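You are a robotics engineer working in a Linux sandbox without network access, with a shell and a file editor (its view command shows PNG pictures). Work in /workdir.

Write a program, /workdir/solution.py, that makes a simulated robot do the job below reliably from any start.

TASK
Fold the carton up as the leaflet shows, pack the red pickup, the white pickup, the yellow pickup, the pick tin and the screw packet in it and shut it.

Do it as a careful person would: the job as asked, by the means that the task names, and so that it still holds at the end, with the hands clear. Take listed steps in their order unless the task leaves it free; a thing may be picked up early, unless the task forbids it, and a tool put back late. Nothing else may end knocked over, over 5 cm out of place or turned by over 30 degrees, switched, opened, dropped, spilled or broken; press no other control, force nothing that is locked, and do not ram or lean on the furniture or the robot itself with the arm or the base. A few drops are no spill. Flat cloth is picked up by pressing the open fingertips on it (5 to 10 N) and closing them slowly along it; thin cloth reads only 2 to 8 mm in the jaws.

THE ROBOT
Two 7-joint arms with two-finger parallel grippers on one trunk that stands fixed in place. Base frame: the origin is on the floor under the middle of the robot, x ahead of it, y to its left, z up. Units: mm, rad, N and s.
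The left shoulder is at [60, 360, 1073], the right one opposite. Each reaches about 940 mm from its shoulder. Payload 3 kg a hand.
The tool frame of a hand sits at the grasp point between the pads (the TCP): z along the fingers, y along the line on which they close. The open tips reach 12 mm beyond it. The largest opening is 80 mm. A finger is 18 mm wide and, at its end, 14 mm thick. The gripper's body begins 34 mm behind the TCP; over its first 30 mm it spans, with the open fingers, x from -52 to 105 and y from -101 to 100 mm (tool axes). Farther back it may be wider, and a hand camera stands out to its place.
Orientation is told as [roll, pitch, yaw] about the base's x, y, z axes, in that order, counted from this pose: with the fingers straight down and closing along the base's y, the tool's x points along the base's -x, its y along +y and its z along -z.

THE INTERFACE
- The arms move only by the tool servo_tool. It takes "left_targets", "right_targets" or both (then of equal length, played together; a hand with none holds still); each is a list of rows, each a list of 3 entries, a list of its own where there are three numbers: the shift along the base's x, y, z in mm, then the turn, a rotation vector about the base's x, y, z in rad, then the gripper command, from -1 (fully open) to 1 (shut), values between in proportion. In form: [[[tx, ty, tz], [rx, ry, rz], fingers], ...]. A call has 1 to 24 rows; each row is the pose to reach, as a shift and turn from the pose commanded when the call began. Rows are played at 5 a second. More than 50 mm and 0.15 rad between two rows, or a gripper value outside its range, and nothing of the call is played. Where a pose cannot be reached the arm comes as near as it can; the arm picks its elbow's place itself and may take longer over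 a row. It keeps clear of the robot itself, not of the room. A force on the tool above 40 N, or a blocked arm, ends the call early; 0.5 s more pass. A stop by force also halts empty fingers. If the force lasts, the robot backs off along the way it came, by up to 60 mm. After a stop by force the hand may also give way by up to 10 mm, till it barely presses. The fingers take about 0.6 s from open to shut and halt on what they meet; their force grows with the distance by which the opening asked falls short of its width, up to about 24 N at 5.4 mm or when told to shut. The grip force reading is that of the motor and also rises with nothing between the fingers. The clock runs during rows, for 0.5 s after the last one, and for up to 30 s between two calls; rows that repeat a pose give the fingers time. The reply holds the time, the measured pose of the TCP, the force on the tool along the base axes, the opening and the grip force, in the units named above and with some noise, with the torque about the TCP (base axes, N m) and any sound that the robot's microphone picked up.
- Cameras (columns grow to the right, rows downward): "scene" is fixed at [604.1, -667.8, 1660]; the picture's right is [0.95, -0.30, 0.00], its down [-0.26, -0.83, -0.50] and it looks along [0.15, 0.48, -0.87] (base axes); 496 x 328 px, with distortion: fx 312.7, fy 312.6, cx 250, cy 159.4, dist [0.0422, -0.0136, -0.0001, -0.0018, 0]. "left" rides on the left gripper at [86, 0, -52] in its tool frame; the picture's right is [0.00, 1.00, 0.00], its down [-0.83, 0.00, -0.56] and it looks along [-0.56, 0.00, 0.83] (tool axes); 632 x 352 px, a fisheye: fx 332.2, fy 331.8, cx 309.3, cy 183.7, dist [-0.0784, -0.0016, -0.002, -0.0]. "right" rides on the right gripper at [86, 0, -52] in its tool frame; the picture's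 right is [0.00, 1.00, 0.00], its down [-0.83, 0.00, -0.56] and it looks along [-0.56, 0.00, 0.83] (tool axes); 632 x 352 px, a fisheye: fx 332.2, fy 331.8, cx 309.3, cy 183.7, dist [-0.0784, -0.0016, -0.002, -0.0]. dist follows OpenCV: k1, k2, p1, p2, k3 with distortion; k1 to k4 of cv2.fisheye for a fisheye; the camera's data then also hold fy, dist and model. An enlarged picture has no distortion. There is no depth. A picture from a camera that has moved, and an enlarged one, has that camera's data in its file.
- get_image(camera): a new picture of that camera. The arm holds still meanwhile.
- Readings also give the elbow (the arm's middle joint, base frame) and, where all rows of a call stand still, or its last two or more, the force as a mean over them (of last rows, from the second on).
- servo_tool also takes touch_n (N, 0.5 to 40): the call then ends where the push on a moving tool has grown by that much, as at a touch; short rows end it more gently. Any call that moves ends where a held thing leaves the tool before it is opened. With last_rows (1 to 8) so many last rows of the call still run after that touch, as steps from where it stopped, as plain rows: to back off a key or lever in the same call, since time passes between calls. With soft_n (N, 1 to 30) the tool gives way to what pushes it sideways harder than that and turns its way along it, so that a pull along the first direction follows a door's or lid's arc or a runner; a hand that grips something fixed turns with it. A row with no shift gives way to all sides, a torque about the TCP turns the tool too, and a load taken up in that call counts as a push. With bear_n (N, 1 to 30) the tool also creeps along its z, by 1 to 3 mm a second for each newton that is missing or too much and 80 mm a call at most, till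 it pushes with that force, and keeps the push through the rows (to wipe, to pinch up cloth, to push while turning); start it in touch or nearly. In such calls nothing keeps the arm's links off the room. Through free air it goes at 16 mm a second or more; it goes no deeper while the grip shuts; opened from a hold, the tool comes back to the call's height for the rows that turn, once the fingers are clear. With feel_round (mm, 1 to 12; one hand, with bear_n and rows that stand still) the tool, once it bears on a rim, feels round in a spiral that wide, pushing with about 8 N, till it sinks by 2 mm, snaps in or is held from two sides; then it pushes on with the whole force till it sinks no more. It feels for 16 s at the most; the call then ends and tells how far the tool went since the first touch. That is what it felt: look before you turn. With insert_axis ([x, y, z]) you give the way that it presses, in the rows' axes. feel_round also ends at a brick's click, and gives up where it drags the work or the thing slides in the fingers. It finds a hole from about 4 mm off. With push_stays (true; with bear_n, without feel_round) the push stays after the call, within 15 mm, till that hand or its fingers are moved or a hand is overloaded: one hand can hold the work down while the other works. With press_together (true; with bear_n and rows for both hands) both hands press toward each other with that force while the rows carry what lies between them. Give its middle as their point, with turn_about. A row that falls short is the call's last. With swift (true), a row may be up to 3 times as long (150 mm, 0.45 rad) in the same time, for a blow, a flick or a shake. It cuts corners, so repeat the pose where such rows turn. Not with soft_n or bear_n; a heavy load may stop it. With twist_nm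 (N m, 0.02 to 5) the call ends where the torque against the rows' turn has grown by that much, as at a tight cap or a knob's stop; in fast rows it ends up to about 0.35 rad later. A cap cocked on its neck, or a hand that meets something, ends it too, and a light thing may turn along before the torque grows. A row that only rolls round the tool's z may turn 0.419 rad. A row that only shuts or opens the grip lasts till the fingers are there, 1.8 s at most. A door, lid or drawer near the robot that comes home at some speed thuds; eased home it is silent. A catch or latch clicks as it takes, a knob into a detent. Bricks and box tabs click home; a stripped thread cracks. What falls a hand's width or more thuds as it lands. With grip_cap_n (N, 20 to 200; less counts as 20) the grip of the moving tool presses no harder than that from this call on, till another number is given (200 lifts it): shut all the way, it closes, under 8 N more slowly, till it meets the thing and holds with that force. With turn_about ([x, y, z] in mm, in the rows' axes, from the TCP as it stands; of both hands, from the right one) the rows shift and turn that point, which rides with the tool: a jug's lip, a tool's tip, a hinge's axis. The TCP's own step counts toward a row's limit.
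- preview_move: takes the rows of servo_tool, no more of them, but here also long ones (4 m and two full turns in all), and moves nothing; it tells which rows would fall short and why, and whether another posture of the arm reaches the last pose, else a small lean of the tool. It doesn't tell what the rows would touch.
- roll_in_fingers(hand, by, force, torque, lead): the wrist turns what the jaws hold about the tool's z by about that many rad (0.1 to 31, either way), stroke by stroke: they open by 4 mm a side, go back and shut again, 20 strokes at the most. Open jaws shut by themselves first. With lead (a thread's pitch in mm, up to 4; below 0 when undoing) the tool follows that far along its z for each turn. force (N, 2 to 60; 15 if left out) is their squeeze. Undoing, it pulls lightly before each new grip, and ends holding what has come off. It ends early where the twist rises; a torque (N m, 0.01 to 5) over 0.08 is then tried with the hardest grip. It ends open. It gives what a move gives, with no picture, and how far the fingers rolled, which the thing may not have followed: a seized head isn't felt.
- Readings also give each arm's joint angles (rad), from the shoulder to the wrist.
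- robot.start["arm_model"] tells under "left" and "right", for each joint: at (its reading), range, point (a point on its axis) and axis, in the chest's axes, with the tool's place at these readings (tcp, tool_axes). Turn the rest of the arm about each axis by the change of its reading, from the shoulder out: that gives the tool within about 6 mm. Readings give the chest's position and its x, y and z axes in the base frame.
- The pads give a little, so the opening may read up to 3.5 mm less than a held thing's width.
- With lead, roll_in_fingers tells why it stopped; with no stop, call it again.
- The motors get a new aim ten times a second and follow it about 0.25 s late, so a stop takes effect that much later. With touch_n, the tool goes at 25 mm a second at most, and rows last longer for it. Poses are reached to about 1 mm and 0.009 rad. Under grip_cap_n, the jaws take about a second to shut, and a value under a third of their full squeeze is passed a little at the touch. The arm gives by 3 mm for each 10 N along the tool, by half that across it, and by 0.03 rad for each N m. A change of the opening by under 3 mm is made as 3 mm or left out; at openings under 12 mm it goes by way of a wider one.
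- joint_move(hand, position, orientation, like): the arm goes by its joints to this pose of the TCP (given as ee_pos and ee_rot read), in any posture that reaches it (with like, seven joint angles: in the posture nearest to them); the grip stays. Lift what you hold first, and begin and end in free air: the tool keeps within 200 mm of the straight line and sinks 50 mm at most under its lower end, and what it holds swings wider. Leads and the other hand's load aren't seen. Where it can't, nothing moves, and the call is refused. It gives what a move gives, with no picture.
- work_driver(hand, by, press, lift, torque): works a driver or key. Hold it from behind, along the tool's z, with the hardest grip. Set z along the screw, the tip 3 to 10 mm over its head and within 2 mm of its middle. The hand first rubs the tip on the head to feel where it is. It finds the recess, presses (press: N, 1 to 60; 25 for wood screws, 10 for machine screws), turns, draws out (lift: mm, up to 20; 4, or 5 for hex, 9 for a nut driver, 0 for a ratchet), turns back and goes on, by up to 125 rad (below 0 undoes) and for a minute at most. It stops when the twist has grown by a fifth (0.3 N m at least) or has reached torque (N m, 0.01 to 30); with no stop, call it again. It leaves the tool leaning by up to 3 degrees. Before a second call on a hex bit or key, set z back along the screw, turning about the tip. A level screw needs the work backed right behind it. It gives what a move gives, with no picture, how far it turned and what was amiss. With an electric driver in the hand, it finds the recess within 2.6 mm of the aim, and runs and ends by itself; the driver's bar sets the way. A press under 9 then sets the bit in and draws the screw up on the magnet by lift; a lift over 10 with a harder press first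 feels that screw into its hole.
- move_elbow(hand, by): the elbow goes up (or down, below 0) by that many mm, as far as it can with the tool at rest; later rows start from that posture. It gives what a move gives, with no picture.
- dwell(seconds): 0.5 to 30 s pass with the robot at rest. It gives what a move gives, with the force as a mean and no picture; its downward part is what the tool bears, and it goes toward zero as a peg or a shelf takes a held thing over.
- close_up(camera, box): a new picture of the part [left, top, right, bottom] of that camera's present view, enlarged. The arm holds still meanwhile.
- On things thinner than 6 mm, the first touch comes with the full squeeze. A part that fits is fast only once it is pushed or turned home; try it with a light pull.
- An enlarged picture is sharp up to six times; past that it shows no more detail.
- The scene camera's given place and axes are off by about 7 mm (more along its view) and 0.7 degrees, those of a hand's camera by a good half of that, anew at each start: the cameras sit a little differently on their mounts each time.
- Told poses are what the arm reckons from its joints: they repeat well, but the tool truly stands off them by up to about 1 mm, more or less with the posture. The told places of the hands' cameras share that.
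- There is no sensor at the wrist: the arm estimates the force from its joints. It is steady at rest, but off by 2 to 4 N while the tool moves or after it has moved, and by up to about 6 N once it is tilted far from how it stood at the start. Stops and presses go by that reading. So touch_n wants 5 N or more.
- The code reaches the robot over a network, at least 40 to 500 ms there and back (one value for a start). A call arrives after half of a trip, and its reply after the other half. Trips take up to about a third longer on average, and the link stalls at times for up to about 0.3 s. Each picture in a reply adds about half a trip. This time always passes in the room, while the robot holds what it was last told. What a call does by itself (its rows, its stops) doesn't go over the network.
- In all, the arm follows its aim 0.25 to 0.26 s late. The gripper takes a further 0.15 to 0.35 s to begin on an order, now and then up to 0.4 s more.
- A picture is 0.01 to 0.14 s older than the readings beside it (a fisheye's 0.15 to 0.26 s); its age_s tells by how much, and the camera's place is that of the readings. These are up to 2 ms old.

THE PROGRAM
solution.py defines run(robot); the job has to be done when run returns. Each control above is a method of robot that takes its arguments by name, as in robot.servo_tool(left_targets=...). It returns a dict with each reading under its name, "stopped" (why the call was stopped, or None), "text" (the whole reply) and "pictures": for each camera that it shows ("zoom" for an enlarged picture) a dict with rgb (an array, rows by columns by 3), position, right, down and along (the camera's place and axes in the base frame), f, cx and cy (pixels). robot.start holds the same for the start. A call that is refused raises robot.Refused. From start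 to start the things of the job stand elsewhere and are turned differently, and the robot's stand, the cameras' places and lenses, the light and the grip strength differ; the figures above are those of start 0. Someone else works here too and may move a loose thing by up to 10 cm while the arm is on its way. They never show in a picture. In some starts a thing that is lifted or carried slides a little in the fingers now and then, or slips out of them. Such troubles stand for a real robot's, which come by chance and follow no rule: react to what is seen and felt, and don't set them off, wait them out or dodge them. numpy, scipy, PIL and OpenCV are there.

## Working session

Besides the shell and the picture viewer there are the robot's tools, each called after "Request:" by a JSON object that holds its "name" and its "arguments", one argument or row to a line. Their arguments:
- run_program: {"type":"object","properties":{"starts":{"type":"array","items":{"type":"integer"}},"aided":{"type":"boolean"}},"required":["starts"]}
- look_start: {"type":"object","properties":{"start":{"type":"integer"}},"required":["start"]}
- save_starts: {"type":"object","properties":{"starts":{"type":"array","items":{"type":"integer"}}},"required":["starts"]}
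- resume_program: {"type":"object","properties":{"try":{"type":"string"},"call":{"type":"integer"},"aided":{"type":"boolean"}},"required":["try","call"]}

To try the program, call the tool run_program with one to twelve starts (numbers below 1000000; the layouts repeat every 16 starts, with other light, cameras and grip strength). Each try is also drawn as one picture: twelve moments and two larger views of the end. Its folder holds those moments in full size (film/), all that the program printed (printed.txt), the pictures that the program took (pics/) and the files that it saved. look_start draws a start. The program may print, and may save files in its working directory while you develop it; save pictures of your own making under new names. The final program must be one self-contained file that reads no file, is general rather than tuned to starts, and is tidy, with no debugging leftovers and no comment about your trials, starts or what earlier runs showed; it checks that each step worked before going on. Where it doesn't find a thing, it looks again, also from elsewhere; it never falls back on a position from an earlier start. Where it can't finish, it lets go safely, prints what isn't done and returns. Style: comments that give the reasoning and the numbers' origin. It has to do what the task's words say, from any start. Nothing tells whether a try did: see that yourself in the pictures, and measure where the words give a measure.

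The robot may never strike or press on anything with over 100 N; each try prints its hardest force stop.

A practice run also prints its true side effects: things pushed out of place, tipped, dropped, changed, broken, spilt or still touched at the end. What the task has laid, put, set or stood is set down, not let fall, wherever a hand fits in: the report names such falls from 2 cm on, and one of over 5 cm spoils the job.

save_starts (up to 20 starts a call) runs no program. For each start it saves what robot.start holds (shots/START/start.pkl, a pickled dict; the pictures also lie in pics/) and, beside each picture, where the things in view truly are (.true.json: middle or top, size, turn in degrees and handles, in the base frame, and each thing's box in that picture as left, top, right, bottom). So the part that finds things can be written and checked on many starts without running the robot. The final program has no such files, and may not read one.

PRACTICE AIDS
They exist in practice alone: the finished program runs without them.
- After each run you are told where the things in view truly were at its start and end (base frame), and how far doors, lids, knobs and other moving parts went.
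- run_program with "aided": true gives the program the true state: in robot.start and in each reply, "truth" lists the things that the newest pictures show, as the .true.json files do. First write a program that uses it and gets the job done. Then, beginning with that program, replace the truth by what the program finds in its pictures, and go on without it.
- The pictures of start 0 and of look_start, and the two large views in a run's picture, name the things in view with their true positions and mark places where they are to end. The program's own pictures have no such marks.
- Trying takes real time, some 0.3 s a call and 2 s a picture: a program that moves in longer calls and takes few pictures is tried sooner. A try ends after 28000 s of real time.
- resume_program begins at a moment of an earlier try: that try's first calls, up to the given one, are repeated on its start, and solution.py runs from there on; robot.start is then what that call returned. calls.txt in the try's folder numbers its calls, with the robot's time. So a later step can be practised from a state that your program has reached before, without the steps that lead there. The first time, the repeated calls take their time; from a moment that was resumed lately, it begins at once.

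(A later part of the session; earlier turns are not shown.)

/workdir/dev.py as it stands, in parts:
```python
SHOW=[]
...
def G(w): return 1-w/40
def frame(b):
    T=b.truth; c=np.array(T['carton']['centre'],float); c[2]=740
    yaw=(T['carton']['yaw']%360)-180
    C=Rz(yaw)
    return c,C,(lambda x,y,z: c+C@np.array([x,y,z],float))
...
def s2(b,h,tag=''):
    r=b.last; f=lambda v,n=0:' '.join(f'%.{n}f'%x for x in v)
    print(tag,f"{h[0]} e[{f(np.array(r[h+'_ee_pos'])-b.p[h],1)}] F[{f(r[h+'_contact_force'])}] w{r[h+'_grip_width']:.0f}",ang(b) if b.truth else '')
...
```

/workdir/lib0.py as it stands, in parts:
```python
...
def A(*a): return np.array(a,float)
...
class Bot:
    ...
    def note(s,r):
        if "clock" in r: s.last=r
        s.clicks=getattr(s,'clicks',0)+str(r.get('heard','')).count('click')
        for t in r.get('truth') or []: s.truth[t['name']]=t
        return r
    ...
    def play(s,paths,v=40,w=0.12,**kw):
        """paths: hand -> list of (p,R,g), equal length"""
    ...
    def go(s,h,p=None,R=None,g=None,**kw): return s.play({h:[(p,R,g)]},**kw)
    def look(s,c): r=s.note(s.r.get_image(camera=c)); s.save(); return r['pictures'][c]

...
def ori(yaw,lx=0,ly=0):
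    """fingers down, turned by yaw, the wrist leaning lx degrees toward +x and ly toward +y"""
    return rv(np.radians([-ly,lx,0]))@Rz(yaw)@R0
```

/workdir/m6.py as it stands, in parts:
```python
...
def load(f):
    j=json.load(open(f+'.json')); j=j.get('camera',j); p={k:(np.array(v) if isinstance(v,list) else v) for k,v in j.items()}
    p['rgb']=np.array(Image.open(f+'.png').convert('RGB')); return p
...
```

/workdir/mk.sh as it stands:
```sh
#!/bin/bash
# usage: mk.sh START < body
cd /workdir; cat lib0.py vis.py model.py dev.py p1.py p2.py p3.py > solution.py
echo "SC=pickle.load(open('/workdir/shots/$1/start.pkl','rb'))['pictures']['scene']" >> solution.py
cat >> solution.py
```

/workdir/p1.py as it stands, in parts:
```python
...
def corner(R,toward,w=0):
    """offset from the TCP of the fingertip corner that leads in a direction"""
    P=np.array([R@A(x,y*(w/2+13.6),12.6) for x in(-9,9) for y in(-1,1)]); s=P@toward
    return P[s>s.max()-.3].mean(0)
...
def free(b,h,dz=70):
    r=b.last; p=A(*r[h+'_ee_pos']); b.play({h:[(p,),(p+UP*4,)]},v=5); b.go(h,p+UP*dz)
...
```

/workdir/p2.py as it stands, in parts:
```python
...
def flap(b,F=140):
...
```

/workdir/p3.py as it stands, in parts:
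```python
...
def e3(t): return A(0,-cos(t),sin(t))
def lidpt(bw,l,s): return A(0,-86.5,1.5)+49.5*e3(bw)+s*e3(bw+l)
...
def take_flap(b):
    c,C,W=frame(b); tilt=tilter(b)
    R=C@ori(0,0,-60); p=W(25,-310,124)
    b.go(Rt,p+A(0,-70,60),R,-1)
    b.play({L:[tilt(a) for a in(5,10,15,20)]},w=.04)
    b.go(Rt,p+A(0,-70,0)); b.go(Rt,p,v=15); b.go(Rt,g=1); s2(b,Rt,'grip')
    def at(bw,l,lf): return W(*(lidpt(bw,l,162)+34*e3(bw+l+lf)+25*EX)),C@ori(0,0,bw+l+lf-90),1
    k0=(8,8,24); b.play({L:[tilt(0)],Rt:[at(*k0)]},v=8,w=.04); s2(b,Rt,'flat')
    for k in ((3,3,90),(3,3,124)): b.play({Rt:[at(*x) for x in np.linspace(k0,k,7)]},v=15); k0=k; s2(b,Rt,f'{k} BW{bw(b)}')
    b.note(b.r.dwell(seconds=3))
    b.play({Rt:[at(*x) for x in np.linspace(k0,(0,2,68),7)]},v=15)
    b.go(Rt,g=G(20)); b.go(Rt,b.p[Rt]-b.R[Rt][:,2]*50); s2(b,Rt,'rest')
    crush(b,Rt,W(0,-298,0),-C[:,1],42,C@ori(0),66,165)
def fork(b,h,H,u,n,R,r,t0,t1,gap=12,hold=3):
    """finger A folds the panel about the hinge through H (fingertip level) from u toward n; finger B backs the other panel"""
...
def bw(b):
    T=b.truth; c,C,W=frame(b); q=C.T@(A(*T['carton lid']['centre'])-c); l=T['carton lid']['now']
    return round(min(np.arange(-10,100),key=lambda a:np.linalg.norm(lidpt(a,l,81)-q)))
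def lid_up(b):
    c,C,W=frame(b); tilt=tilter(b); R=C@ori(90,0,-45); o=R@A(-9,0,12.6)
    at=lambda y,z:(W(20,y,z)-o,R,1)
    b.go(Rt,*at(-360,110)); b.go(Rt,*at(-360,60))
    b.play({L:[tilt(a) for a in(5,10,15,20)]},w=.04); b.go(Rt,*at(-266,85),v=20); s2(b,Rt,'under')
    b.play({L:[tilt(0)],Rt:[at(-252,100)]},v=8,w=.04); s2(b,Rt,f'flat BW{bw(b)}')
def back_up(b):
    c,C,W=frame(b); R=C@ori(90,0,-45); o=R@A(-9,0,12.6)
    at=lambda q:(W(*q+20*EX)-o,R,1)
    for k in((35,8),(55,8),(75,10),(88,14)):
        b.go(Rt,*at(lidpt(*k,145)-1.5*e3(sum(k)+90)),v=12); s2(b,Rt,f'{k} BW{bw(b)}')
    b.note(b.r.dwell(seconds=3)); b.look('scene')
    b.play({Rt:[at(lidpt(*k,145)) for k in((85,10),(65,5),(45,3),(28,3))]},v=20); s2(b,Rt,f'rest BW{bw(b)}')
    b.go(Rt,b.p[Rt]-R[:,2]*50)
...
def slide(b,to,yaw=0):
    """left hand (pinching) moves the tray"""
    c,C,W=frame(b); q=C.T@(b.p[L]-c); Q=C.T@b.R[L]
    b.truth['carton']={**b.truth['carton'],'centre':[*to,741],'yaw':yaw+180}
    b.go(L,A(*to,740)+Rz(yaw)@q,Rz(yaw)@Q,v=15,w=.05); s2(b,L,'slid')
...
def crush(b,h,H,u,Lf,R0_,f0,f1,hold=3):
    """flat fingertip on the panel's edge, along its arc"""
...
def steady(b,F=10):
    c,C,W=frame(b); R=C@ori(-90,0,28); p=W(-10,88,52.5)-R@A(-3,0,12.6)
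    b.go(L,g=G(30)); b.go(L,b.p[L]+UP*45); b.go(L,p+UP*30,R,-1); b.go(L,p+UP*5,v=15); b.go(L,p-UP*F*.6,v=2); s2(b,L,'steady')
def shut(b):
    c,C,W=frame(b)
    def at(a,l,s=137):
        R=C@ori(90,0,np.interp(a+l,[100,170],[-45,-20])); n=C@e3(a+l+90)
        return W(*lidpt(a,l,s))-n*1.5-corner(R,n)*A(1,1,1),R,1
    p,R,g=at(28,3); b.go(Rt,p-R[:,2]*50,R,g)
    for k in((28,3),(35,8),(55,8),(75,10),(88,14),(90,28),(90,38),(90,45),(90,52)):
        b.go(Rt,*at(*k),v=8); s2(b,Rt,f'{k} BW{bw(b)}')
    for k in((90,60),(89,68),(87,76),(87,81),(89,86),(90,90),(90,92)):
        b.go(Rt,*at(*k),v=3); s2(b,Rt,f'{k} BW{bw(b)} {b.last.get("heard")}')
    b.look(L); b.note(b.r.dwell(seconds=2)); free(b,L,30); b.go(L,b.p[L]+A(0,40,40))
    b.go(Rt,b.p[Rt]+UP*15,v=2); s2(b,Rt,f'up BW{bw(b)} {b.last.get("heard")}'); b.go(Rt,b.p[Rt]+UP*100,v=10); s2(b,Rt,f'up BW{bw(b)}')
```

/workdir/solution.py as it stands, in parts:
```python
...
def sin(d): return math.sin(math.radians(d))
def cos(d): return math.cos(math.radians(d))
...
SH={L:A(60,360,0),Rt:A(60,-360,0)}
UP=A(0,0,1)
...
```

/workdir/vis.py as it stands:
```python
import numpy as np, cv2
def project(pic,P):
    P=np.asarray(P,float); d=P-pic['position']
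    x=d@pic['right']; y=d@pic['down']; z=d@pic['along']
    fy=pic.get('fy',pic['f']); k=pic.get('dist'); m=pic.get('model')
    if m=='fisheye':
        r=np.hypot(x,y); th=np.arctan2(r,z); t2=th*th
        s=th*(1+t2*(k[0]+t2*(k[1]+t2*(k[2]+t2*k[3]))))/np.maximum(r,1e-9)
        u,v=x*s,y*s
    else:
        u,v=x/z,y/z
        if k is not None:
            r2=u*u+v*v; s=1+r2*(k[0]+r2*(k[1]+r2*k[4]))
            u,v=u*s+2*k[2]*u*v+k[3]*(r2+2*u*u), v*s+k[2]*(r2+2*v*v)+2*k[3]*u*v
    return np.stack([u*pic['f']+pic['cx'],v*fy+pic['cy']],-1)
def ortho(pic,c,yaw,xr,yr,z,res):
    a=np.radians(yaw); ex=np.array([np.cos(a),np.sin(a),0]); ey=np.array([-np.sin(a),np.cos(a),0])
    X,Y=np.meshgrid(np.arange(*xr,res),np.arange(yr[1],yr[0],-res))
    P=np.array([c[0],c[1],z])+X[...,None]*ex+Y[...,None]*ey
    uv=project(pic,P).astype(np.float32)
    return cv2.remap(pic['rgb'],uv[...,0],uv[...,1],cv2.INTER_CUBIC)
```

Request:
{"name": "resume_program", "arguments": {
  "try": "052_start15",
  "call": 268,
  "aided": true
}}

```text
start 15: the program ran to its end; ended at 580 s after 17 calls; force stops 0; side effects: px box lid is still touched; picture: runs/053_start15/film.png
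truly, at the start (base frame, mm): carton middle [699.0, -320.0, 741.0], turned 163.0 degrees; red pickup middle [829.0, 22.0, 758.0], turned -86.0 degrees; carton inside top [699.0, -321.0, 743.0], turned 163.0 degrees; white pickup middle [771.0, 15.0, 758.0], turned -95.0 degrees; yellow pickup middle [713.0, 7.0, 758.0], turned -88.0 degrees; pick tin middle [640.0, 54.0, 757.0], turned -80.0 degrees; screw packet middle [639.0, -26.0, 757.0], turned -96.0 degrees; grey t-shirt middle [715.0, 306.0, 781.0], its own corners (two of the hem, then the upper outer ends) [[579.0, 350.0, 742.0], [715.0, 324.0, 741.0], [629.0, 229.0, 743.0], [645.0, 384.0, 741.0]], the middle of its top edge [854.0, 297.0, 749.0], 13% lying open; packing board middle [724.0, 13.0, 744.0], turned -90.0 degrees; carton right back ear middle [560.0, -393.0, 741.0], turned to 0.0 degrees (shut 90.0, open 0.0); carton right side middle [593.0, -287.0, 741.0], turned to 0.0 degrees (shut 90.0, open 0.0); carton right lid wing middle [538.0, -501.0, 741.0], turned to 0.0 degrees (shut 90.0, open 0.0); carton right front ear middle [626.0, -179.0, 741.0], turned to -0.0 degrees (shut 90.0, open 0.0); carton back wall middle [666.0, -426.0, 741.0], turned to -0.0 degrees (shut 90.0, open 0.0); carton inner wall middle [748.0, -160.0, 741.0], turned to 0.0 degrees (shut 90.0, open 0.0); carton lid middle [635.0, -527.0, 741.0], turned to -0.0 degrees (shut 90.0, open 0.0)
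truly, at the end (base frame, mm): carton middle [652.0, -194.0, 741.0], turned -180.0 degrees; red pickup middle [829.0, 22.0, 758.0], turned -86.0 degrees; white pickup middle [771.0, 15.0, 758.0], turned -95.0 degrees; yellow pickup middle [713.0, 7.0, 758.0], turned -88.0 degrees; pick tin middle [640.0, 54.0, 757.0], turned -80.0 degrees; screw packet middle [639.0, -26.0, 757.0], turned -96.0 degrees; carton lid flap middle [652.0, -124.0, 799.0], turned to 101.6 degrees (shut 90.0, open 0.0); carton wall top middle [652.0, -111.0, 791.0], turned to 86.2 degrees (shut 90.0, open 0.0); carton lid middle [652.0, -203.0, 805.0], turned to 83.2 degrees (shut 90.0, open 0.0); carton front wall middle [652.0, -107.0, 766.0], turned to 89.4 degrees (shut 90.0, open 0.0); carton right lid wing middle [570.0, -197.0, 787.0], turned to 90.4 degrees (shut 90.0, open 0.0); carton left lid wing middle [734.0, -197.0, 787.0], turned to 90.4 degrees (shut 90.0, open 0.0); carton right side middle [566.0, -194.0, 766.0], turned to 90.0 degrees (shut 90.0, open 0.0); packing board middle [724.0, 13.0, 744.0], turned -90.0 degrees; carton back wall middle [652.0, -282.0, 766.0], turned to 86.7 degrees (shut 90.0, open 0.0); grey t-shirt middle [715.0, 306.0, 781.0], its own corners (two of the hem, then the upper outer ends) [[579.0, 350.0, 742.0], [715.0, 324.0, 741.0], [629.0, 229.0, 743.0], [645.0, 384.0, 741.0]], the middle of its top edge [854.0, 297.0, 749.0], 13% lying open
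truly, parts that move: carton right back ear turns from 90 (shut) to 0 (open) degrees: 0 at the start, 0 to 92.7 on the way, 92.7 at the end; carton right side turns from 90 (shut) to 0 (open) degrees: 0 at the start, 0 to 90.2 on the way, 90 at the end; carton right lid wing turns from 90 (shut) to 0 (open) degrees: 0 at the start, 0 to 90.4 on the way, 90.4 at the end; carton right front ear turns from 90 (shut) to 0 (open) degrees: -0 at the start, -0 to 90 on the way, 89.6 at the end; carton back wall turns from 90 (shut) to 0 (open) degrees: -0 at the start, -0 to 86.7 on the way, 86.7 at the end; carton inner wall turns from 90 (shut) to 0 (open) degrees: 0 at the start, 0 to 93.6 on the way, 92.9 at the end; carton lid turns from 90 (shut) to 0 (open) degrees: -0 at the start, -0.9 to 92.1 on the way, 83.2 at the end; carton wall top turns from 90 (shut) to 0 (open) degrees: 87.2 at the start, 86.2 to 87.2 on the way, 86.2 at the end
state from 052_start15
(89, 86) BW91 None r e[-1.1 1.5 0.1] F[-4 -0 2] w0 LLW=90 L=84 LF=102 RLW=90 | 652 -194 741 y-180 t0
(90, 89) BW91 None r e[-0.8 0.9 -0.8] F[0 -1 3] w0 LLW=90 L=88 LF=102 RLW=90 | 652 -194 741 y-180 t0
(90, 91) BW91 None r e[-1.0 0.7 -0.5] F[-0 0 2] w0 LLW=90 L=90 LF=102 RLW=90 | 652 -194 741 y-180 t0
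(90, 93) BW91 None r e[-1.1 1.0 -0.2] F[-2 -0 2] w0 LLW=90 L=92 LF=102 RLW=90 | 652 -194 741 y-180 t0
(90, 95) BW91 None r e[-1.1 1.2 4.1] F[-5 -1 11] w0 LLW=90 L=92 LF=102 RLW=90 | 652 -194 741 y-180 t0
up BW90 None r e[-0.7 0.8 -0.5] F[-0 0 -1] w0 LLW=90 L=91 LF=102 RLW=90 | 652 -194 741 y-180 t0
up BW89 None r e[-0.8 0.3 -0.8] F[-1 1 -1] w0 LLW=90 L=89 LF=102 RLW=90 | 652 -194 741 y-180 t0
up BW89 None r e[-0.8 0.6 -0.2] F[0 -1 -0] w0 LLW=90 L=86 LF=102 RLW=90 | 652 -194 741 y-180 t0
up BW87 None r e[-0.7 0.3 -0.9] F[-2 -1 -1] w0 LLW=90 L=83 LF=102 RLW=90 | 652 -194 741 y-180 t0
```

```bash
cd /workdir
python3 - <<'E'
s=open('p3.py').read()
s=s.replace("(3,3,124)): b.play","(3,3,104)): b.play").replace("(0,2,68),7)","(0,2,56),7)")
s=s.replace("\n    crush(b,Rt,W(0,-298,0),-C[:,1],42,C@ori(0),66,165)","")
i=s.index('def shut')
s=s[:i]+'''def shut(b):
    c,C,W=frame(b); tell=lambda k:s2(b,Rt,f'{k} BW{bw(b)}')
    def at(a,l,s=140,yaw=90,lean=None):
        R=C@ori(yaw,0,lean or np.interp(a+l,[100,150],[-45,-30])); n=C@e3(a+l+90)
        return W(*lidpt(a,l,s))-n*1.5-corner(R,n),R,1
    p,R,g=at(28,3); b.go(Rt,p-R[:,2]*50,R,g)
    b.play({Rt:[at(*k) for k in((28,3),(35,8),(55,8),(75,10),(88,14),(90,28),(90,40))]},v=10); tell('50')
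    free(b,L,5); b.go(L,W(0,150,90),C@ori(-90,0,35),-1); tell('left off')
    b.play({Rt:[at(*k) for k in((90,48),(89,58))]},v=5); tell('33')
    b.play({Rt:[at(*k) for k in((86,66,120,60,-25),(85,71,95,30,-20),(84,74,72,0,-15))]},v=8); tell('slid')
def tuck(b,depth=66):
    c,C,W=frame(b); tell=lambda k:s2(b,Rt,f'{k} BW{bw(b)}')
    def at(phi,w,lean,a=84,s=66):
        R=C@ori(0,0,-lean); n=C@e3(270-phi)
        return W(*lidpt(a,180-a-phi,s))-n*1.5-R@A(0,w/2,12.6),R,G(w)
    b.play({Rt:[at(22,w,22) for w in(0,20,40,60,78)]},v=6); tell('open')
    b.play({Rt:[at(20,78,32)]},w=.04); b.play({Rt:[at(18,71,32)]},v=3); tell('fork'); b.look(L)
    R=C@ori(-90,0,35); edge=lambda y,z:(W(0,y,z)-R@A(-9,0,12.6),R,-1)
    b.go(L,*edge(112,87),v=20)
    for k in((95,85),(80,74),(70,66),(depth,65)): b.go(L,*edge(*k),v=3); s2(b,L,f'{k} BW{bw(b)}')
    b.look(L)
    b.play({Rt:[at(14.5,71,32)],L:[edge(depth+1,65)]},v=1.5); tell('14.5')
    b.play({Rt:[at(11.5,71,32)],L:[edge(depth+8,65)]},v=1.5); tell('11.5')
    b.go(L,*edge(100,70),v=4); b.go(L,*edge(140,85)); b.look(L); tell('left off')
    for phi in(6,1,-2,-5): b.play({Rt:[at(phi,71,32,86)]},v=2); tell(phi)
    b.go(Rt,b.p[Rt]+A(0,-4,8),v=2); tell('ease'); b.go(Rt,b.p[Rt]+A(0,-10,60),v=10); tell('off')
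    for i in range(2): b.note(b.r.dwell(seconds=20)); b.look(L); tell('wait')
'''
open('p3.py','w').write(s)
E
./mk.sh 15 <<'E'
def run(robot):
    b=Bot(robot); SHOW[:]=['RLW','LLW','LF','L']
    take_flap(b); lid_up(b); back_up(b); steady(b); shut(b); tuck(b); b.look('scene')
E
python3 dry.py 49 206 | head
```

```text
dry ok 64 calls 98 s
```

Request:
{"name": "resume_program", "arguments": {
  "try": "049_start15",
  "call": 206,
  "aided": true
}}

```text
start 15: the program ran to its end; ended at 587 s after 64 calls; force stops 0; side effects: px box lid is still touched; picture: runs/054_start15/film.png
truly, at the start (base frame, mm): carton middle [699.0, -320.0, 741.0], turned 163.0 degrees; red pickup middle [829.0, 22.0, 758.0], turned -86.0 degrees; carton inside top [699.0, -321.0, 743.0], turned 163.0 degrees; white pickup middle [771.0, 15.0, 758.0], turned -95.0 degrees; yellow pickup middle [713.0, 7.0, 758.0], turned -88.0 degrees; pick tin middle [640.0, 54.0, 757.0], turned -80.0 degrees; screw packet middle [639.0, -26.0, 757.0], turned -96.0 degrees; grey t-shirt middle [715.0, 306.0, 781.0], its own corners (two of the hem, then the upper outer ends) [[579.0, 350.0, 742.0], [715.0, 324.0, 741.0], [629.0, 229.0, 743.0], [645.0, 384.0, 741.0]], the middle of its top edge [854.0, 297.0, 749.0], 13% lying open; packing board middle [724.0, 13.0, 744.0], turned -90.0 degrees; carton right back ear middle [560.0, -393.0, 741.0], turned to 0.0 degrees (shut 90.0, open 0.0); carton right side middle [593.0, -287.0, 741.0], turned to 0.0 degrees (shut 90.0, open 0.0); carton right lid wing middle [538.0, -501.0, 741.0], turned to 0.0 degrees (shut 90.0, open 0.0); carton right front ear middle [626.0, -179.0, 741.0], turned to -0.0 degrees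 (shut 90.0, open 0.0); carton back wall middle [666.0, -426.0, 741.0], turned to -0.0 degrees (shut 90.0, open 0.0); carton inner wall middle [748.0, -160.0, 741.0], turned to 0.0 degrees (shut 90.0, open 0.0); carton lid middle [635.0, -527.0, 741.0], turned to -0.0 degrees (shut 90.0, open 0.0)
truly, at the end (base frame, mm): carton middle [654.0, -158.0, 741.0], turned 179.0 degrees; red pickup middle [830.0, 23.0, 758.0], turned -87.0 degrees; white pickup middle [771.0, 16.0, 758.0], turned -96.0 degrees; yellow pickup middle [713.0, 8.0, 758.0], turned -89.0 degrees; pick tin middle [640.0, 55.0, 757.0], turned -81.0 degrees; screw packet middle [639.0, -25.0, 757.0], turned -97.0 degrees; carton lid middle [653.0, -211.0, 852.0], turned to 57.7 degrees (shut 90.0, open 0.0); carton wall top middle [655.0, -74.0, 791.0], turned to 86.4 degrees (shut 90.0, open 0.0); carton front wall middle [655.0, -71.0, 766.0], turned to 89.4 degrees (shut 90.0, open 0.0); carton back wall middle [653.0, -253.0, 765.0], turned to 70.2 degrees (shut 90.0, open 0.0); carton inner wall middle [655.0, -78.0, 767.0], turned to 92.7 degrees (shut 90.0, open 0.0); carton right front ear middle [598.0, -74.0, 766.0], turned to 89.6 degrees (shut 90.0, open 0.0); carton right back ear middle [594.0, -241.0, 766.0], turned to 88.9 degrees (shut 90.0, open 0.0); carton right lid wing middle [572.0, -193.0, 843.0], turned to 90.2 degrees (shut 90.0, open 0.0); carton left back ear middle [711.0, -241.0, 765.0], turned to 90.4 degrees (shut 90.0, open 0.0); carton left lid wing middle [735.0, -195.0, 843.0], turned to 90.4 degrees (shut 90.0, open 0.0)
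truly, parts that move: carton right back ear turns from 90 (shut) to 0 (open) degrees: 0 at the start, 0 to 92.8 on the way, 88.9 at the end; carton right side turns from 90 (shut) to 0 (open) degrees: 0 at the start, 0 to 90.3 on the way, 90.1 at the end; carton right lid wing turns from 90 (shut) to 0 (open) degrees: 0 at the start, 0 to 90.5 on the way, 90.2 at the end; carton right front ear turns from 90 (shut) to 0 (open) degrees: -0 at the start, -0 to 90 on the way, 89.6 at the end; carton back wall turns from 90 (shut) to 0 (open) degrees: -0 at the start, -0 to 90.6 on the way, 70.2 at the end; carton inner wall turns from 90 (shut) to 0 (open) degrees: 0 at the start, 0 to 93.4 on the way, 92.7 at the end; carton lid turns from 90 (shut) to 0 (open) degrees: -0 at the start, -1 to 88.1 on the way, 57.7 at the end; carton wall top turns from 90 (shut) to 0 (open) degrees: 87.6 at the start, 86.4 to 87.6 on the way, 86.4 at the end
=58 RLW=90 | 650 -197 744 y-180 t1
(35, 8) BW33 r e[-1.4 -0.1 -0.0] F[-1 0 0] w0 LLW=90 L=12 LF=58 RLW=90 | 650 -197 744 y-180 t2
(55, 8) BW52 r e[-0.7 0.3 -0.2] F[-1 -1 -1] w0 LLW=90 L=13 LF=57 RLW=90 | 650 -197 744 y-180 t1
(75, 10) BW73 r e[-0.9 0.7 -0.9] F[0 -1 1] w0 LLW=90 L=12 LF=57 RLW=90 | 650 -196 743 y-180 t1
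(88, 14) BW90 r e[-1.5 0.2 -0.4] F[1 -1 1] w0 LLW=90 L=11 LF=57 RLW=90 | 650 -196 742 y-180 t0
rest BW35 r e[-1.1 0.8 0.0] F[-0 1 1] w0 LLW=90 LF=57 RLW=90 | 650 -197 741 y-180 t0
steady l e[0.7 -0.1 4.4] F[0 3 9] w80 LLW=90 LF=57 RLW=90 | 650 -197 741 y-180 t0
50 BW91 r e[-1.3 -0.1 -0.8] F[-1 -1 1] w0 LLW=90 L=39 LF=57 RLW=90 | 650 -197 743 y-180 t1
left off BW90 r e[-0.9 -0.2 0.3] F[-1 1 2] w0 LLW=90 L=35 LF=57 RLW=90 | 650 -186 741 y180 t0
33 BW91 r e[-1.0 0.5 0.2] F[-2 -0 3] w0 LLW=90 L=51 LF=57 RLW=90 | 650 -179 741 y-180 t0
slid BW91 r e[-1.0 0.2 0.7] F[-1 1 3] w0 LLW=90 L=56 LF=57 RLW=90 | 652 -179 741 y180 t0
open BW90 r e[-0.8 0.6 0.2] F[-0 1 2] w78 LLW=90 L=58 LF=57 RLW=90 | 653 -158 741 y179 t0
fork BW91 r e[-0.9 -0.4 0.4] F[0 -2 2] w71 LLW=90 L=58 LF=57 RLW=90 | 653 -158 741 y179 t0
(95, 85) BW91 l e[0.6 0.3 -0.3] F[2 2 -1] w80 LLW=90 L=58 LF=57 RLW=90 | 653 -158 741 y179 t0
(80, 74) BW91 l e[1.2 0.6 0.4] F[2 3 2] w80 LLW=90 L=57 LF=72 RLW=90 | 653 -158 741 y179 t0
(70, 66) BW89 l e[1.3 1.6 1.9] F[1 8 2] w80 LLW=90 L=59 LF=87 RLW=90 | 654 -158 741 y179 t0
(66, 65) BW86 l e[2.0 2.9 2.2] F[1 11 4] w80 LLW=90 L=62 LF=88 RLW=90 | 654 -158 741 y179 t0
14.5 BW87 r e[-0.2 -4.1 4.1] F[-3 -9 10] w71 LLW=90 L=62 LF=87 RLW=90 | 654 -158 741 y179 t0
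11.5 BW91 r e[0.2 -1.5 6.7] F[-3 -6 15] w72 LLW=90 L=59 LF=85 RLW=90 | 654 -158 741 y179 t0
left off BW91 r e[-0.9 0.4 -0.1] F[-1 -2 2] w71 LLW=90 L=69 LF=46 RLW=90 | 654 -158 741 y180 t0
6 BW91 r e[-0.7 0.6 0.3] F[-1 -2 5] w71 LLW=90 L=78 LF=46 RLW=90 | 654 -158 741 y179 t0
1 BW91 r e[-0.7 0.2 0.6] F[-1 0 9] w71 LLW=90 L=85 LF=46 RLW=90 | 654 -158 741 y179 t0
-2 BW91 r e[-0.5 0.2 3.4] F[-3 -0 14] w72 LLW=90 L=86 LF=42 RLW=90 | 654 -158 741 y179 t0
-5 BW91 r e[-0.3 0.3 5.8] F[-5 -1 19] w72 LLW=90 L=86 LF=36 RLW=90 | 654 -158 741 y179 t0
ease BW88 r e[-0.6 0.1 -0.1] F[0 0 3] w71 LLW=90 L=88 LF=42 RLW=90 | 654 -159 741 y179 t0
off BW70 r e[-0.9 0.4 -0.6] F[-2 -1 -0] w71 LLW=90 L=58 LF=42 RLW=90 | 654 -158 741 y179 t0
wait BW70 r e[-1.0 0.4 -0.4] F[-1 -1 0] w71 LLW=90 L=58 LF=42 RLW=90 | 654 -158 741 y179 t0
wait BW70 r e[-1.0 0.4 -0.4] F[-1 -1 0] w71 LLW=90 L=58 LF=42 RLW=90 | 654 -158 741 y179 t0
```

```bash
cd /workdir
cat > t2.py <<'E'
import json,glob,numpy as np
for s in range(16):
    T={}
    for f in glob.glob(f'shots/{s}/pics/*.true.json'):
        d=json.load(open(f)); d=d if isinstance(d,list) else d.get('things',d)
        for t in d: T[t['name']]=t
    if s==0: print(T['red pickup'],T['packing board'],[k for k in T])
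    o=[]
    for n in('red pickup','white pickup','yellow pickup','pick tin','screw packet'):
        if n not in T: o.append('   --   '); continue
        c=T[n]['centre']; o.append('%3d,%3d y%4d L%3d R%4d'%(c[0],c[1],T[n]['yaw'],np.hypot(c[0]-60,c[1]-360),np.hypot(c[0]-60,c[1]+360)))
    B=T['packing board']; print(s,' | '.join(o),'B',B['centre'][:2],B['yaw'],[ (n[:6],t['centre'][:2]) for n,t in T.items() if not any(k in n for k in('carton','pick','screw','board'))])
E
python3 t2.py
```

```text
Traceback (most recent call last):
  File "/workdir/t2.py", line 7, in <module>
    if s==0: print(T['red pickup'],T['packing board'],[k for k in T])
                                   ~^^^^^^^^^^^^^^^^^
KeyError: 'packing board'
```

```bash
cd /workdir; ls shots/0 shots/0/pics; head -c 900 shots/0/pics/*scene.true.json; sed -i "s/print(T\['red pickup'\],T\['packing board'\],/print(T['red pickup'],/; s/B=T\['packing board'\]/B=T.get('packing board',{'centre':[0,0],'yaw':0})/" t2.py; python3 t2.py
```

```text
shots/0:
pics
start.pkl

shots/0/pics:
000_left.json
000_left.png
000_left.true.json
000_right.json
000_right.png
000_right.true.json
000_scene.json
000_scene.png
000_scene.true.json
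{"time_s": 0.0, "things": [{"name": "carton", "centre": [710.0, -218.0, 741.0], "size": [173.0, 173.0, 3.0], "yaw": -169.0, "tilt": 0, "foot_top_z": [740.0, 743.0], "box": [205, 148, 276, 213]}, {"name": "red pickup", "centre": [886.0, 119.0, 758.0], "size": [80.0, 20.0, 17.0], "yaw": -84.0, "tilt": 0, "foot_top_z": [749.0, 766.0], "box": [254, 80, 266, 98]}, {"name": "carton inside", "top": [711.0, -220.0, 743.0], "size": [146.0, 136.0], "yaw": -169.0}, {"name": "white pickup", "centre": [829.0, 109.0, 758.0], "size": [80.0, 20.0, 17.0], "yaw": -93.0, "tilt": 0, "foot_top_z": [749.0, 766.0], "box": [242, 85, 251, 104]}, {"name": "yellow pickup", "centre": [771.0, 100.0, 758.0], "size": [80.0, 20.0, 17.0], "yaw": -86.0, "tilt": 0, "foot_top_z": [749.0, 766.0], "box": [227, 90, 238, 109]}, {"name": "pick tin", "centre": [696.0, 144.0, 757.0], "size": [47.0, 47.0, 16.0], "yaw": -78.0, "til{'name': 'red pickup', 'centre': [886.0, 119.0, 758.0], 'size': [80.0, 20.0, 17.0], 'yaw': -84.0, 'tilt': 0, 'foot_top_z': [749.0, 766.0], 'box': [205, 257, 250, 276]} ['carton', 'red pickup', 'carton inside', 'white pickup', 'yellow pickup', 'pick tin', 'screw packet', 'carton right side', 'carton right front ear', 'carton right back ear', 'grey t-shirt', 'carton front wall', 'carton wall top', 'carton back wall', 'carton right lid wing', 'carton inner wall']
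0 886,119 y -84 L860 R 954 | 829,109 y -93 L808 R 900 | 771,100 y -86 L757 R 846 | 696,144 y -78 L671 R 811 | 698, 64 y -94 L703 R 766 B [0, 0] 0 [('grey t', [715.0, 356.0])]
1 874,105 y -84 L853 R 937 | 816, 95 y -93 L801 R 882 | 759, 86 y -86 L750 R 829 | 683,130 y -78 L664 R 792 | 686, 50 y -94 L698 R 748 B [769.0, 92.0] -88.0 [('grey t', [765.0, 306.0])]
2 610,202 y  90 L572 R 786 | 668,206 y  81 L627 R 830 | 726,210 y  88 L682 R 876 | 797,158 y  96 L764 R 900 | 803,238 y  80 L752 R 953 B [715.0, 204.0] 86.0 [('grey t', [715.0, 456.0])]
3 619,231 y  77 L573 R 813 | 677,221 y  68 L632 R 847 | 734,211 y  75 L690 R 883 | 791,145 y  83 L761 R 888 | 815,222 y  67 L767 R 953 B [722.0, 209.0] 73.0 [('grey t', [715.0, 456.0])]
4 822,235 y -70 L772 R 966 | 768,212 y -79 L723 R 910 | 714,188 y -72 L676 R 853 | 630,213 y -64 L588 R 808 | 652,136 y -80 L632 R 772 B [0, 0] 0 []
5 826, 85 y-105 L813 R 885 | 769, 97 y-114 L756 R 843 | 711,108 y-107 L698 R 801 | 656,176 y -99 L623 R 801 | 630,100 y-115 L626 R 732 B [724.0, 110.0] -109.0 [('grey t', [715.0, 356.0])]
6 822,212 y -70 L776 R 952 | 769,189 y -79 L729 R 896 | 715,165 y -72 L683 R 839 | 631,190 y -64 L595 R 792 | 653,113 y -80 L642 R 758 B [0, 0] 0 []
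7 820,141 y -87 L790 R 910 | 762,134 y -96 L737 R 858 | 704,127 y -89 L684 R 807 | 631,175 y -81 L600 R 782 | 629, 95 y -97 L627 R 728 B [0, 0] 0 [('grey t', [715.0, 356.0])]
8 840,157 y -94 L805 R 935 | 781,157 y-103 L749 R 887 | 723,157 y -96 L693 R 840 | 656,213 y -88 L613 R 826 | 645,133 y-104 L627 R 765 B [0, 0] 0 [('grey t', [715.0, 456.0])]
9 820,116 y -74 L798 R 896 | 765, 96 y -83 L752 R 839 | 710, 77 y -76 L708 R 783 | 628,107 y -68 L621 R 735 | 644, 28 y -84 L671 R 701 B [720.0, 85.0] -78.0 [('grey t', [715.0, 356.0])]
10 694, 89 y 105 L689 R 776 | 749,108 y  96 L733 R 832 | 805,126 y 103 L780 R 889 | 886, 95 y 111 L867 R 943 | 871,173 y  95 L832 R 970 B [795.0, 118.0] 101.0 [('grey t', [715.0, 356.0])]
11 610,125 y  77 L598 R 733 | 668,116 y  68 L655 R 772 | 725,106 y  75 L711 R 812 | 782, 40 y  83 L789 R 825 | 806,117 y  67 L784 R 885 B [713.0, 104.0] 73.0 [('grey t', [715.0, 356.0])]
12 678, 94 y  94 L672 R 766 | 736,102 y  85 L723 R 818 | 794,109 y  92 L775 R 871 | 868, 63 y 100 L860 R 912 | 868,143 y  84 L836 R 951 B [0, 0] 0 []
13 832,117 y -81 L809 R 907 | 775,104 y -90 L759 R 852 | 717, 91 y -83 L709 R 796 | 640,131 y -75 L623 R 759 | 647, 51 y -91 L663 R 716 B [728.0, 98.0] -85.0 [('grey t', [715.0, 356.0])]
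14 594,105 y  90 L591 R 708 | 653,109 y  81 L643 R 756 | 711,113 y  88 L696 R 804 | 782, 62 y  96 L781 R 836 | 787,142 y  80 L758 R 883 B [700.0, 108.0] 86.0 [('grey t', [715.0, 356.0])]
15 829, 22 y -86 L840 R 858 | 771, 15 y -95 L790 R 803 | 713,  7 y -88 L742 R 749 | 640, 54 y -80 L655 R 712 | 639,-26 y -96 L695 R 668 B [724.0, 13.0] -90.0 [('grey t', [715.0, 306.0])]
```

```bash
cd /workdir; sed -n '216,240p' runs/054_start15/calls.txt | awk '{printf "%s:%s:%s ",$1,$2,substr($4,1,3)}'; echo
cat > p4.py <<'E'
ITEMS={'pick tin':(47,16,(25,-50)),'screw packet':(36,16,(-38,-48)),'red pickup':(20,17,(42,20)),'white pickup':(20,17,(0,20)),'yellow pickup':(20,17,(-42,20))}
def pack(b,n):
    w,hgt,slot=ITEMS[n]; h=L; T=b.truth[n]; p=A(*T['centre'][:2],749+6+12.6); yaw=T['yaw']%180-180 if n!='pick tin' else -90
    r=np.linalg.norm((p-SH[L])[:2])
    if r>800:
        d=A(-sin(yaw),cos(yaw),0); R=ori(yaw+90,*(-d[:2]*28)); at=lambda k,z:(A(*p[:2],749+z)+d*k-corner(R,-UP,30),R,G(30))
        b.go(h,*at(26,70)); b.go(h,*at(26,3),v=15); b.go(h,*at(26-(r-790)-12,3),v=5); b.go(h,b.p[h]+d*5+UP*60); b.look(L); print(n,T['centre'],'->',b.truth[n]['centre'],b.truth[n]['yaw'],b.truth[n]['tilt'])
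        T=b.truth[n]; p=A(*T['centre'][:2],749+6+12.6); yaw=T['yaw']%180-180
    R=ori(yaw); b.go(h,p+UP*62,R,G(w+20)); b.go(h,p,v=15); b.go(h,g=1); b.go(h,p+UP*2); f0=b.note(b.r.dwell(seconds=1))['left_contact_force']
    b.go(h,p+UP*62,v=15); f1=b.note(b.r.dwell(seconds=1))['left_contact_force']; print(n,'w',b.last['left_grip_width'],f0,f1)
    c,C,W=frame(b); q=W(*slot,3+6+12.6); lean=np.interp(np.linalg.norm((q-SH[L])[:2]),[800,830],[0,14]); R=C@ori(-90,0,lean); q=q+UP*(1+lean*.35)
    b.go(h,q+UP*66,R,v=30); b.go(h,q+UP*8,v=15); b.go(h,q,v=3); s2(b,h,'down'); b.go(h,g=G(w+7)); b.go(h,q+UP*66,v=15); b.look(L)
    print('   at',(C.T@(A(*b.truth[n]['centre'])-frame(b)[0])).round(),b.truth[n]['yaw'],b.truth[n]['tilt'])
E
sed -i 's/p3.py > solution.py/p3.py p4.py > solution.py/' mk.sh
./mk.sh 15 <<'E'
def run(robot):
    b=Bot(robot); SHOW[:]=['RLW','LLW','LF','L']
    b.go(Rt,b.p[Rt]+A(0,-60,100))
    slide(b,(615,-174)); b.go(L,g=G(30)); b.go(L,b.p[L]+UP*70); b.look(L)
    for n in('screw packet','pick tin','yellow pickup','white pickup','red pickup'): pack(b,n)
    b.look('scene')
E
python3 dry.py 54 231 | head
```

```text
216:455.1:ser 217:456.4:ser 218:457.5:ser 219:461.1:ser 220:462.2:ser 221:465.3:ser 222:467.0:ser 223:469.5:ser 224:470.8:ser 225:472.7:ser 226:474.8:ser 227:476.5:ser 228:480.2:dwe 229:480.4:get 230:483.6:ser 231:484.7:ser 232:486.0:ser 233:487.1:ser 234:490.7:ser 235:491.8:ser 236:493.7:ser 237:494.6:ser 238:500.1:ser 239:503.6:ser 240:504.7:ser 
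dry ok 76 calls 86 scall 63: left short 31 at [829.  22. 830.] q4 0.72 q7 -1.09
call 64: left short 35 at [829.  22. 768.] q4 0.74 q7 -1.09
call 65: left short 35 at [829.  22. 768.] q4 0.74 q7 -1.09
call 66: left short 34 at [829.  22. 770.] q4 0.74 q7 -1.09
call 68: left short 33 at [829.  22. 785.] q4 0.75 q7 -1.09
call 70: left short 21 at [810.   2. 829.] q4 0.93 q7 -0.85
```

```bash
cd /workdir; sed -i 's/R=ori(yaw+90,/R=ori(yaw-90,/' p4.py; sed -n '/^def run/,$p' solution.py > /tmp/body; ./mk.sh 15 < /tmp/body; python3 dry.py 54 231 2>&1 | head -4
```

```text
call 63: left short 30 at [829.  22. 830.] q4 0.73 q7 -1.09
call 64: left short 35 at [829.  22. 768.] q4 0.74 q7 -1.09
call 65: left short 35 at [829.  22. 768.] q4 0.74 q7 -1.09
call 66: left short 34 at [829.  22. 770.] q4 0.74 q7 -1.09
```

Request:
{"name": "resume_program", "arguments": {
  "try": "054_start15",
  "call": 231,
  "aided": true
}}

```text
start 15: the program ran to its end; ended at 604 s after 76 calls; force stops 0; side effects: none; picture: runs/055_start15/film.png
truly, at the start (base frame, mm): carton middle [699.0, -320.0, 741.0], turned 163.0 degrees; red pickup middle [829.0, 22.0, 758.0], turned -86.0 degrees; carton inside top [699.0, -321.0, 743.0], turned 163.0 degrees; white pickup middle [771.0, 15.0, 758.0], turned -95.0 degrees; yellow pickup middle [713.0, 7.0, 758.0], turned -88.0 degrees; pick tin middle [640.0, 54.0, 757.0], turned -80.0 degrees; screw packet middle [639.0, -26.0, 757.0], turned -96.0 degrees; grey t-shirt middle [715.0, 306.0, 781.0], its own corners (two of the hem, then the upper outer ends) [[579.0, 350.0, 742.0], [715.0, 324.0, 741.0], [629.0, 229.0, 743.0], [645.0, 384.0, 741.0]], the middle of its top edge [854.0, 297.0, 749.0],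 13% lying open; packing board middle [724.0, 13.0, 744.0], turned -90.0 degrees; carton right back ear middle [560.0, -393.0, 741.0], turned to 0.0 degrees (shut 90.0, open 0.0); carton right side middle [593.0, -287.0, 741.0], turned to 0.0 degrees (shut 90.0, open 0.0); carton right lid wing middle [538.0, -501.0, 741.0], turned to 0.0 degrees (shut 90.0, open 0.0); carton right front ear middle [626.0, -179.0, 741.0], turned to -0.0 degrees (shut 90.0, open 0.0); carton back wall middle [666.0, -426.0, 741.0], turned to -0.0 degrees (shut 90.0, open 0.0); carton inner wall middle [748.0, -160.0, 741.0], turned to 0.0 degrees (shut 90.0, open 0.0); carton lid middle [635.0, -527.0, 741.0], turned to -0.0 degrees (shut 90.0, open 0.0)
truly, at the end (base frame, mm): carton middle [613.0, -173.0, 741.0], turned -180.0 degrees; red pickup middle [655.0, -153.0, 752.0], turned -90.0 degrees; carton inside top [613.0, -175.0, 743.0], turned -180.0 degrees; white pickup middle [613.0, -154.0, 752.0], turned -91.0 degrees; yellow pickup middle [571.0, -153.0, 752.0], turned -90.0 degrees; pick tin middle [638.0, -226.0, 751.0], turned -80.0 degrees; screw packet middle [575.0, -220.0, 751.0], turned -90.0 degrees; carton left side middle [699.0, -173.0, 766.0], turned to 91.2 degrees (shut 90.0, open 0.0); carton wall top middle [612.0, -90.0, 791.0], turned to 86.4 degrees (shut 90.0, open 0.0); carton inner wall middle [612.0, -94.0, 767.0], turned to 92.8 degrees (shut 90.0, open 0.0); carton front wall middle [612.0, -87.0, 766.0], turned to 89.4 degrees (shut 90.0, open 0.0); carton left back ear middle [672.0, -255.0, 765.0], turned to 92.8 degrees (shut 90.0, open 0.0); carton right side middle [526.0, -174.0, 766.0], turned to 90.1 degrees (shut 90.0, open 0.0);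 carton back wall middle [613.0, -280.0, 756.0], turned to 35.3 degrees (shut 90.0, open 0.0); carton right back ear middle [554.0, -255.0, 766.0], turned to 92.8 degrees (shut 90.0, open 0.0); carton lid flap middle [614.0, -434.0, 882.0], turned to 57.4 degrees (shut 90.0, open 0.0)
truly, parts that move: carton right back ear turns from 90 (shut) to 0 (open) degrees: 0 at the start, 0 to 92.8 on the way, 92.8 at the end; carton right side turns from 90 (shut) to 0 (open) degrees: 0 at the start, 0 to 90.3 on the way, 90.1 at the end; carton right lid wing turns from 90 (shut) to 0 (open) degrees: 0 at the start, 0 to 90.5 on the way, 90.4 at the end; carton right front ear turns from 90 (shut) to 0 (open) degrees: -0 at the start, -0 to 90 on the way, 89.6 at the end; carton back wall turns from 90 (shut) to 0 (open) degrees: -0 at the start, -0 to 35.4 on the way, 35.3 at the end; carton inner wall turns from 90 (shut) to 0 (open) degrees: 0 at the start, 0 to 93.4 on the way, 92.8 at the end; carton lid turns from 90 (shut) to 0 (open) degrees: -0 at the start, -1 to 13 on the way, -1 at the end; carton wall top turns from 90 (shut) to 0 (open) degrees: 87.6 at the start, 86.4 to 87.6 on the way, 86.4 at the end
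state from 054_start15
slid l e[0.4 0.5 0.8] F[3 1 4] w9 LLW=90 LF=57 RLW=90 | 615 -173 742 y-180 t0
screw packet w 35.2 [1.1, 1.0, 1.4] [1.8, 0.7, 0.0]
down l e[0.5 0.4 0.1] F[3 0 3] w35 LLW=90 LF=57 RLW=90 | 614 -173 741 y-180 t0
   at [-38. -47.  11.] -90.0 0
pick tin w 45.3 [1.8, 1.5, 1.2] [1.6, -0.2, -0.2]
down l e[0.2 0.1 0.1] F[2 2 3] w45 LLW=90 LF=57 RLW=90 | 613 -173 741 y-180 t0
   at [ 25. -53.  11.] -80.0 0
yellow pickup w 17.5 [0.8, 0.1, 0.1] [1.6, 0.3, -0.4]
down l e[0.6 0.1 0.5] F[2 1 1] w18 LLW=90 LF=57 RLW=90 | 613 -173 741 y-180 t0
   at [-42.  20.  12.] -90.0 0
white pickup w 17.5 [1.1, 1.2, 1.8] [1.8, -0.6, 0.5]
down l e[0.7 0.2 0.1] F[2 -0 2] w18 LLW=90 LF=57 RLW=90 | 613 -173 741 y-180 t0
   at [ 0. 19. 12.] -91.0 0
red pickup [829.0, 22.0, 758.0] -> [776.0, 18.0, 758.0] -86.0 0
red pickup w 17.5 [2.1, 0.0, -1.2] [0.7, 1.3, -0.8]
down l e[0.9 0.3 0.4] F[2 0 -0] w18 LLW=90 LF=57 RLW=90 | 613 -173 741 y-180 t0
   at [42. 20. 12.] -90.0 0
```

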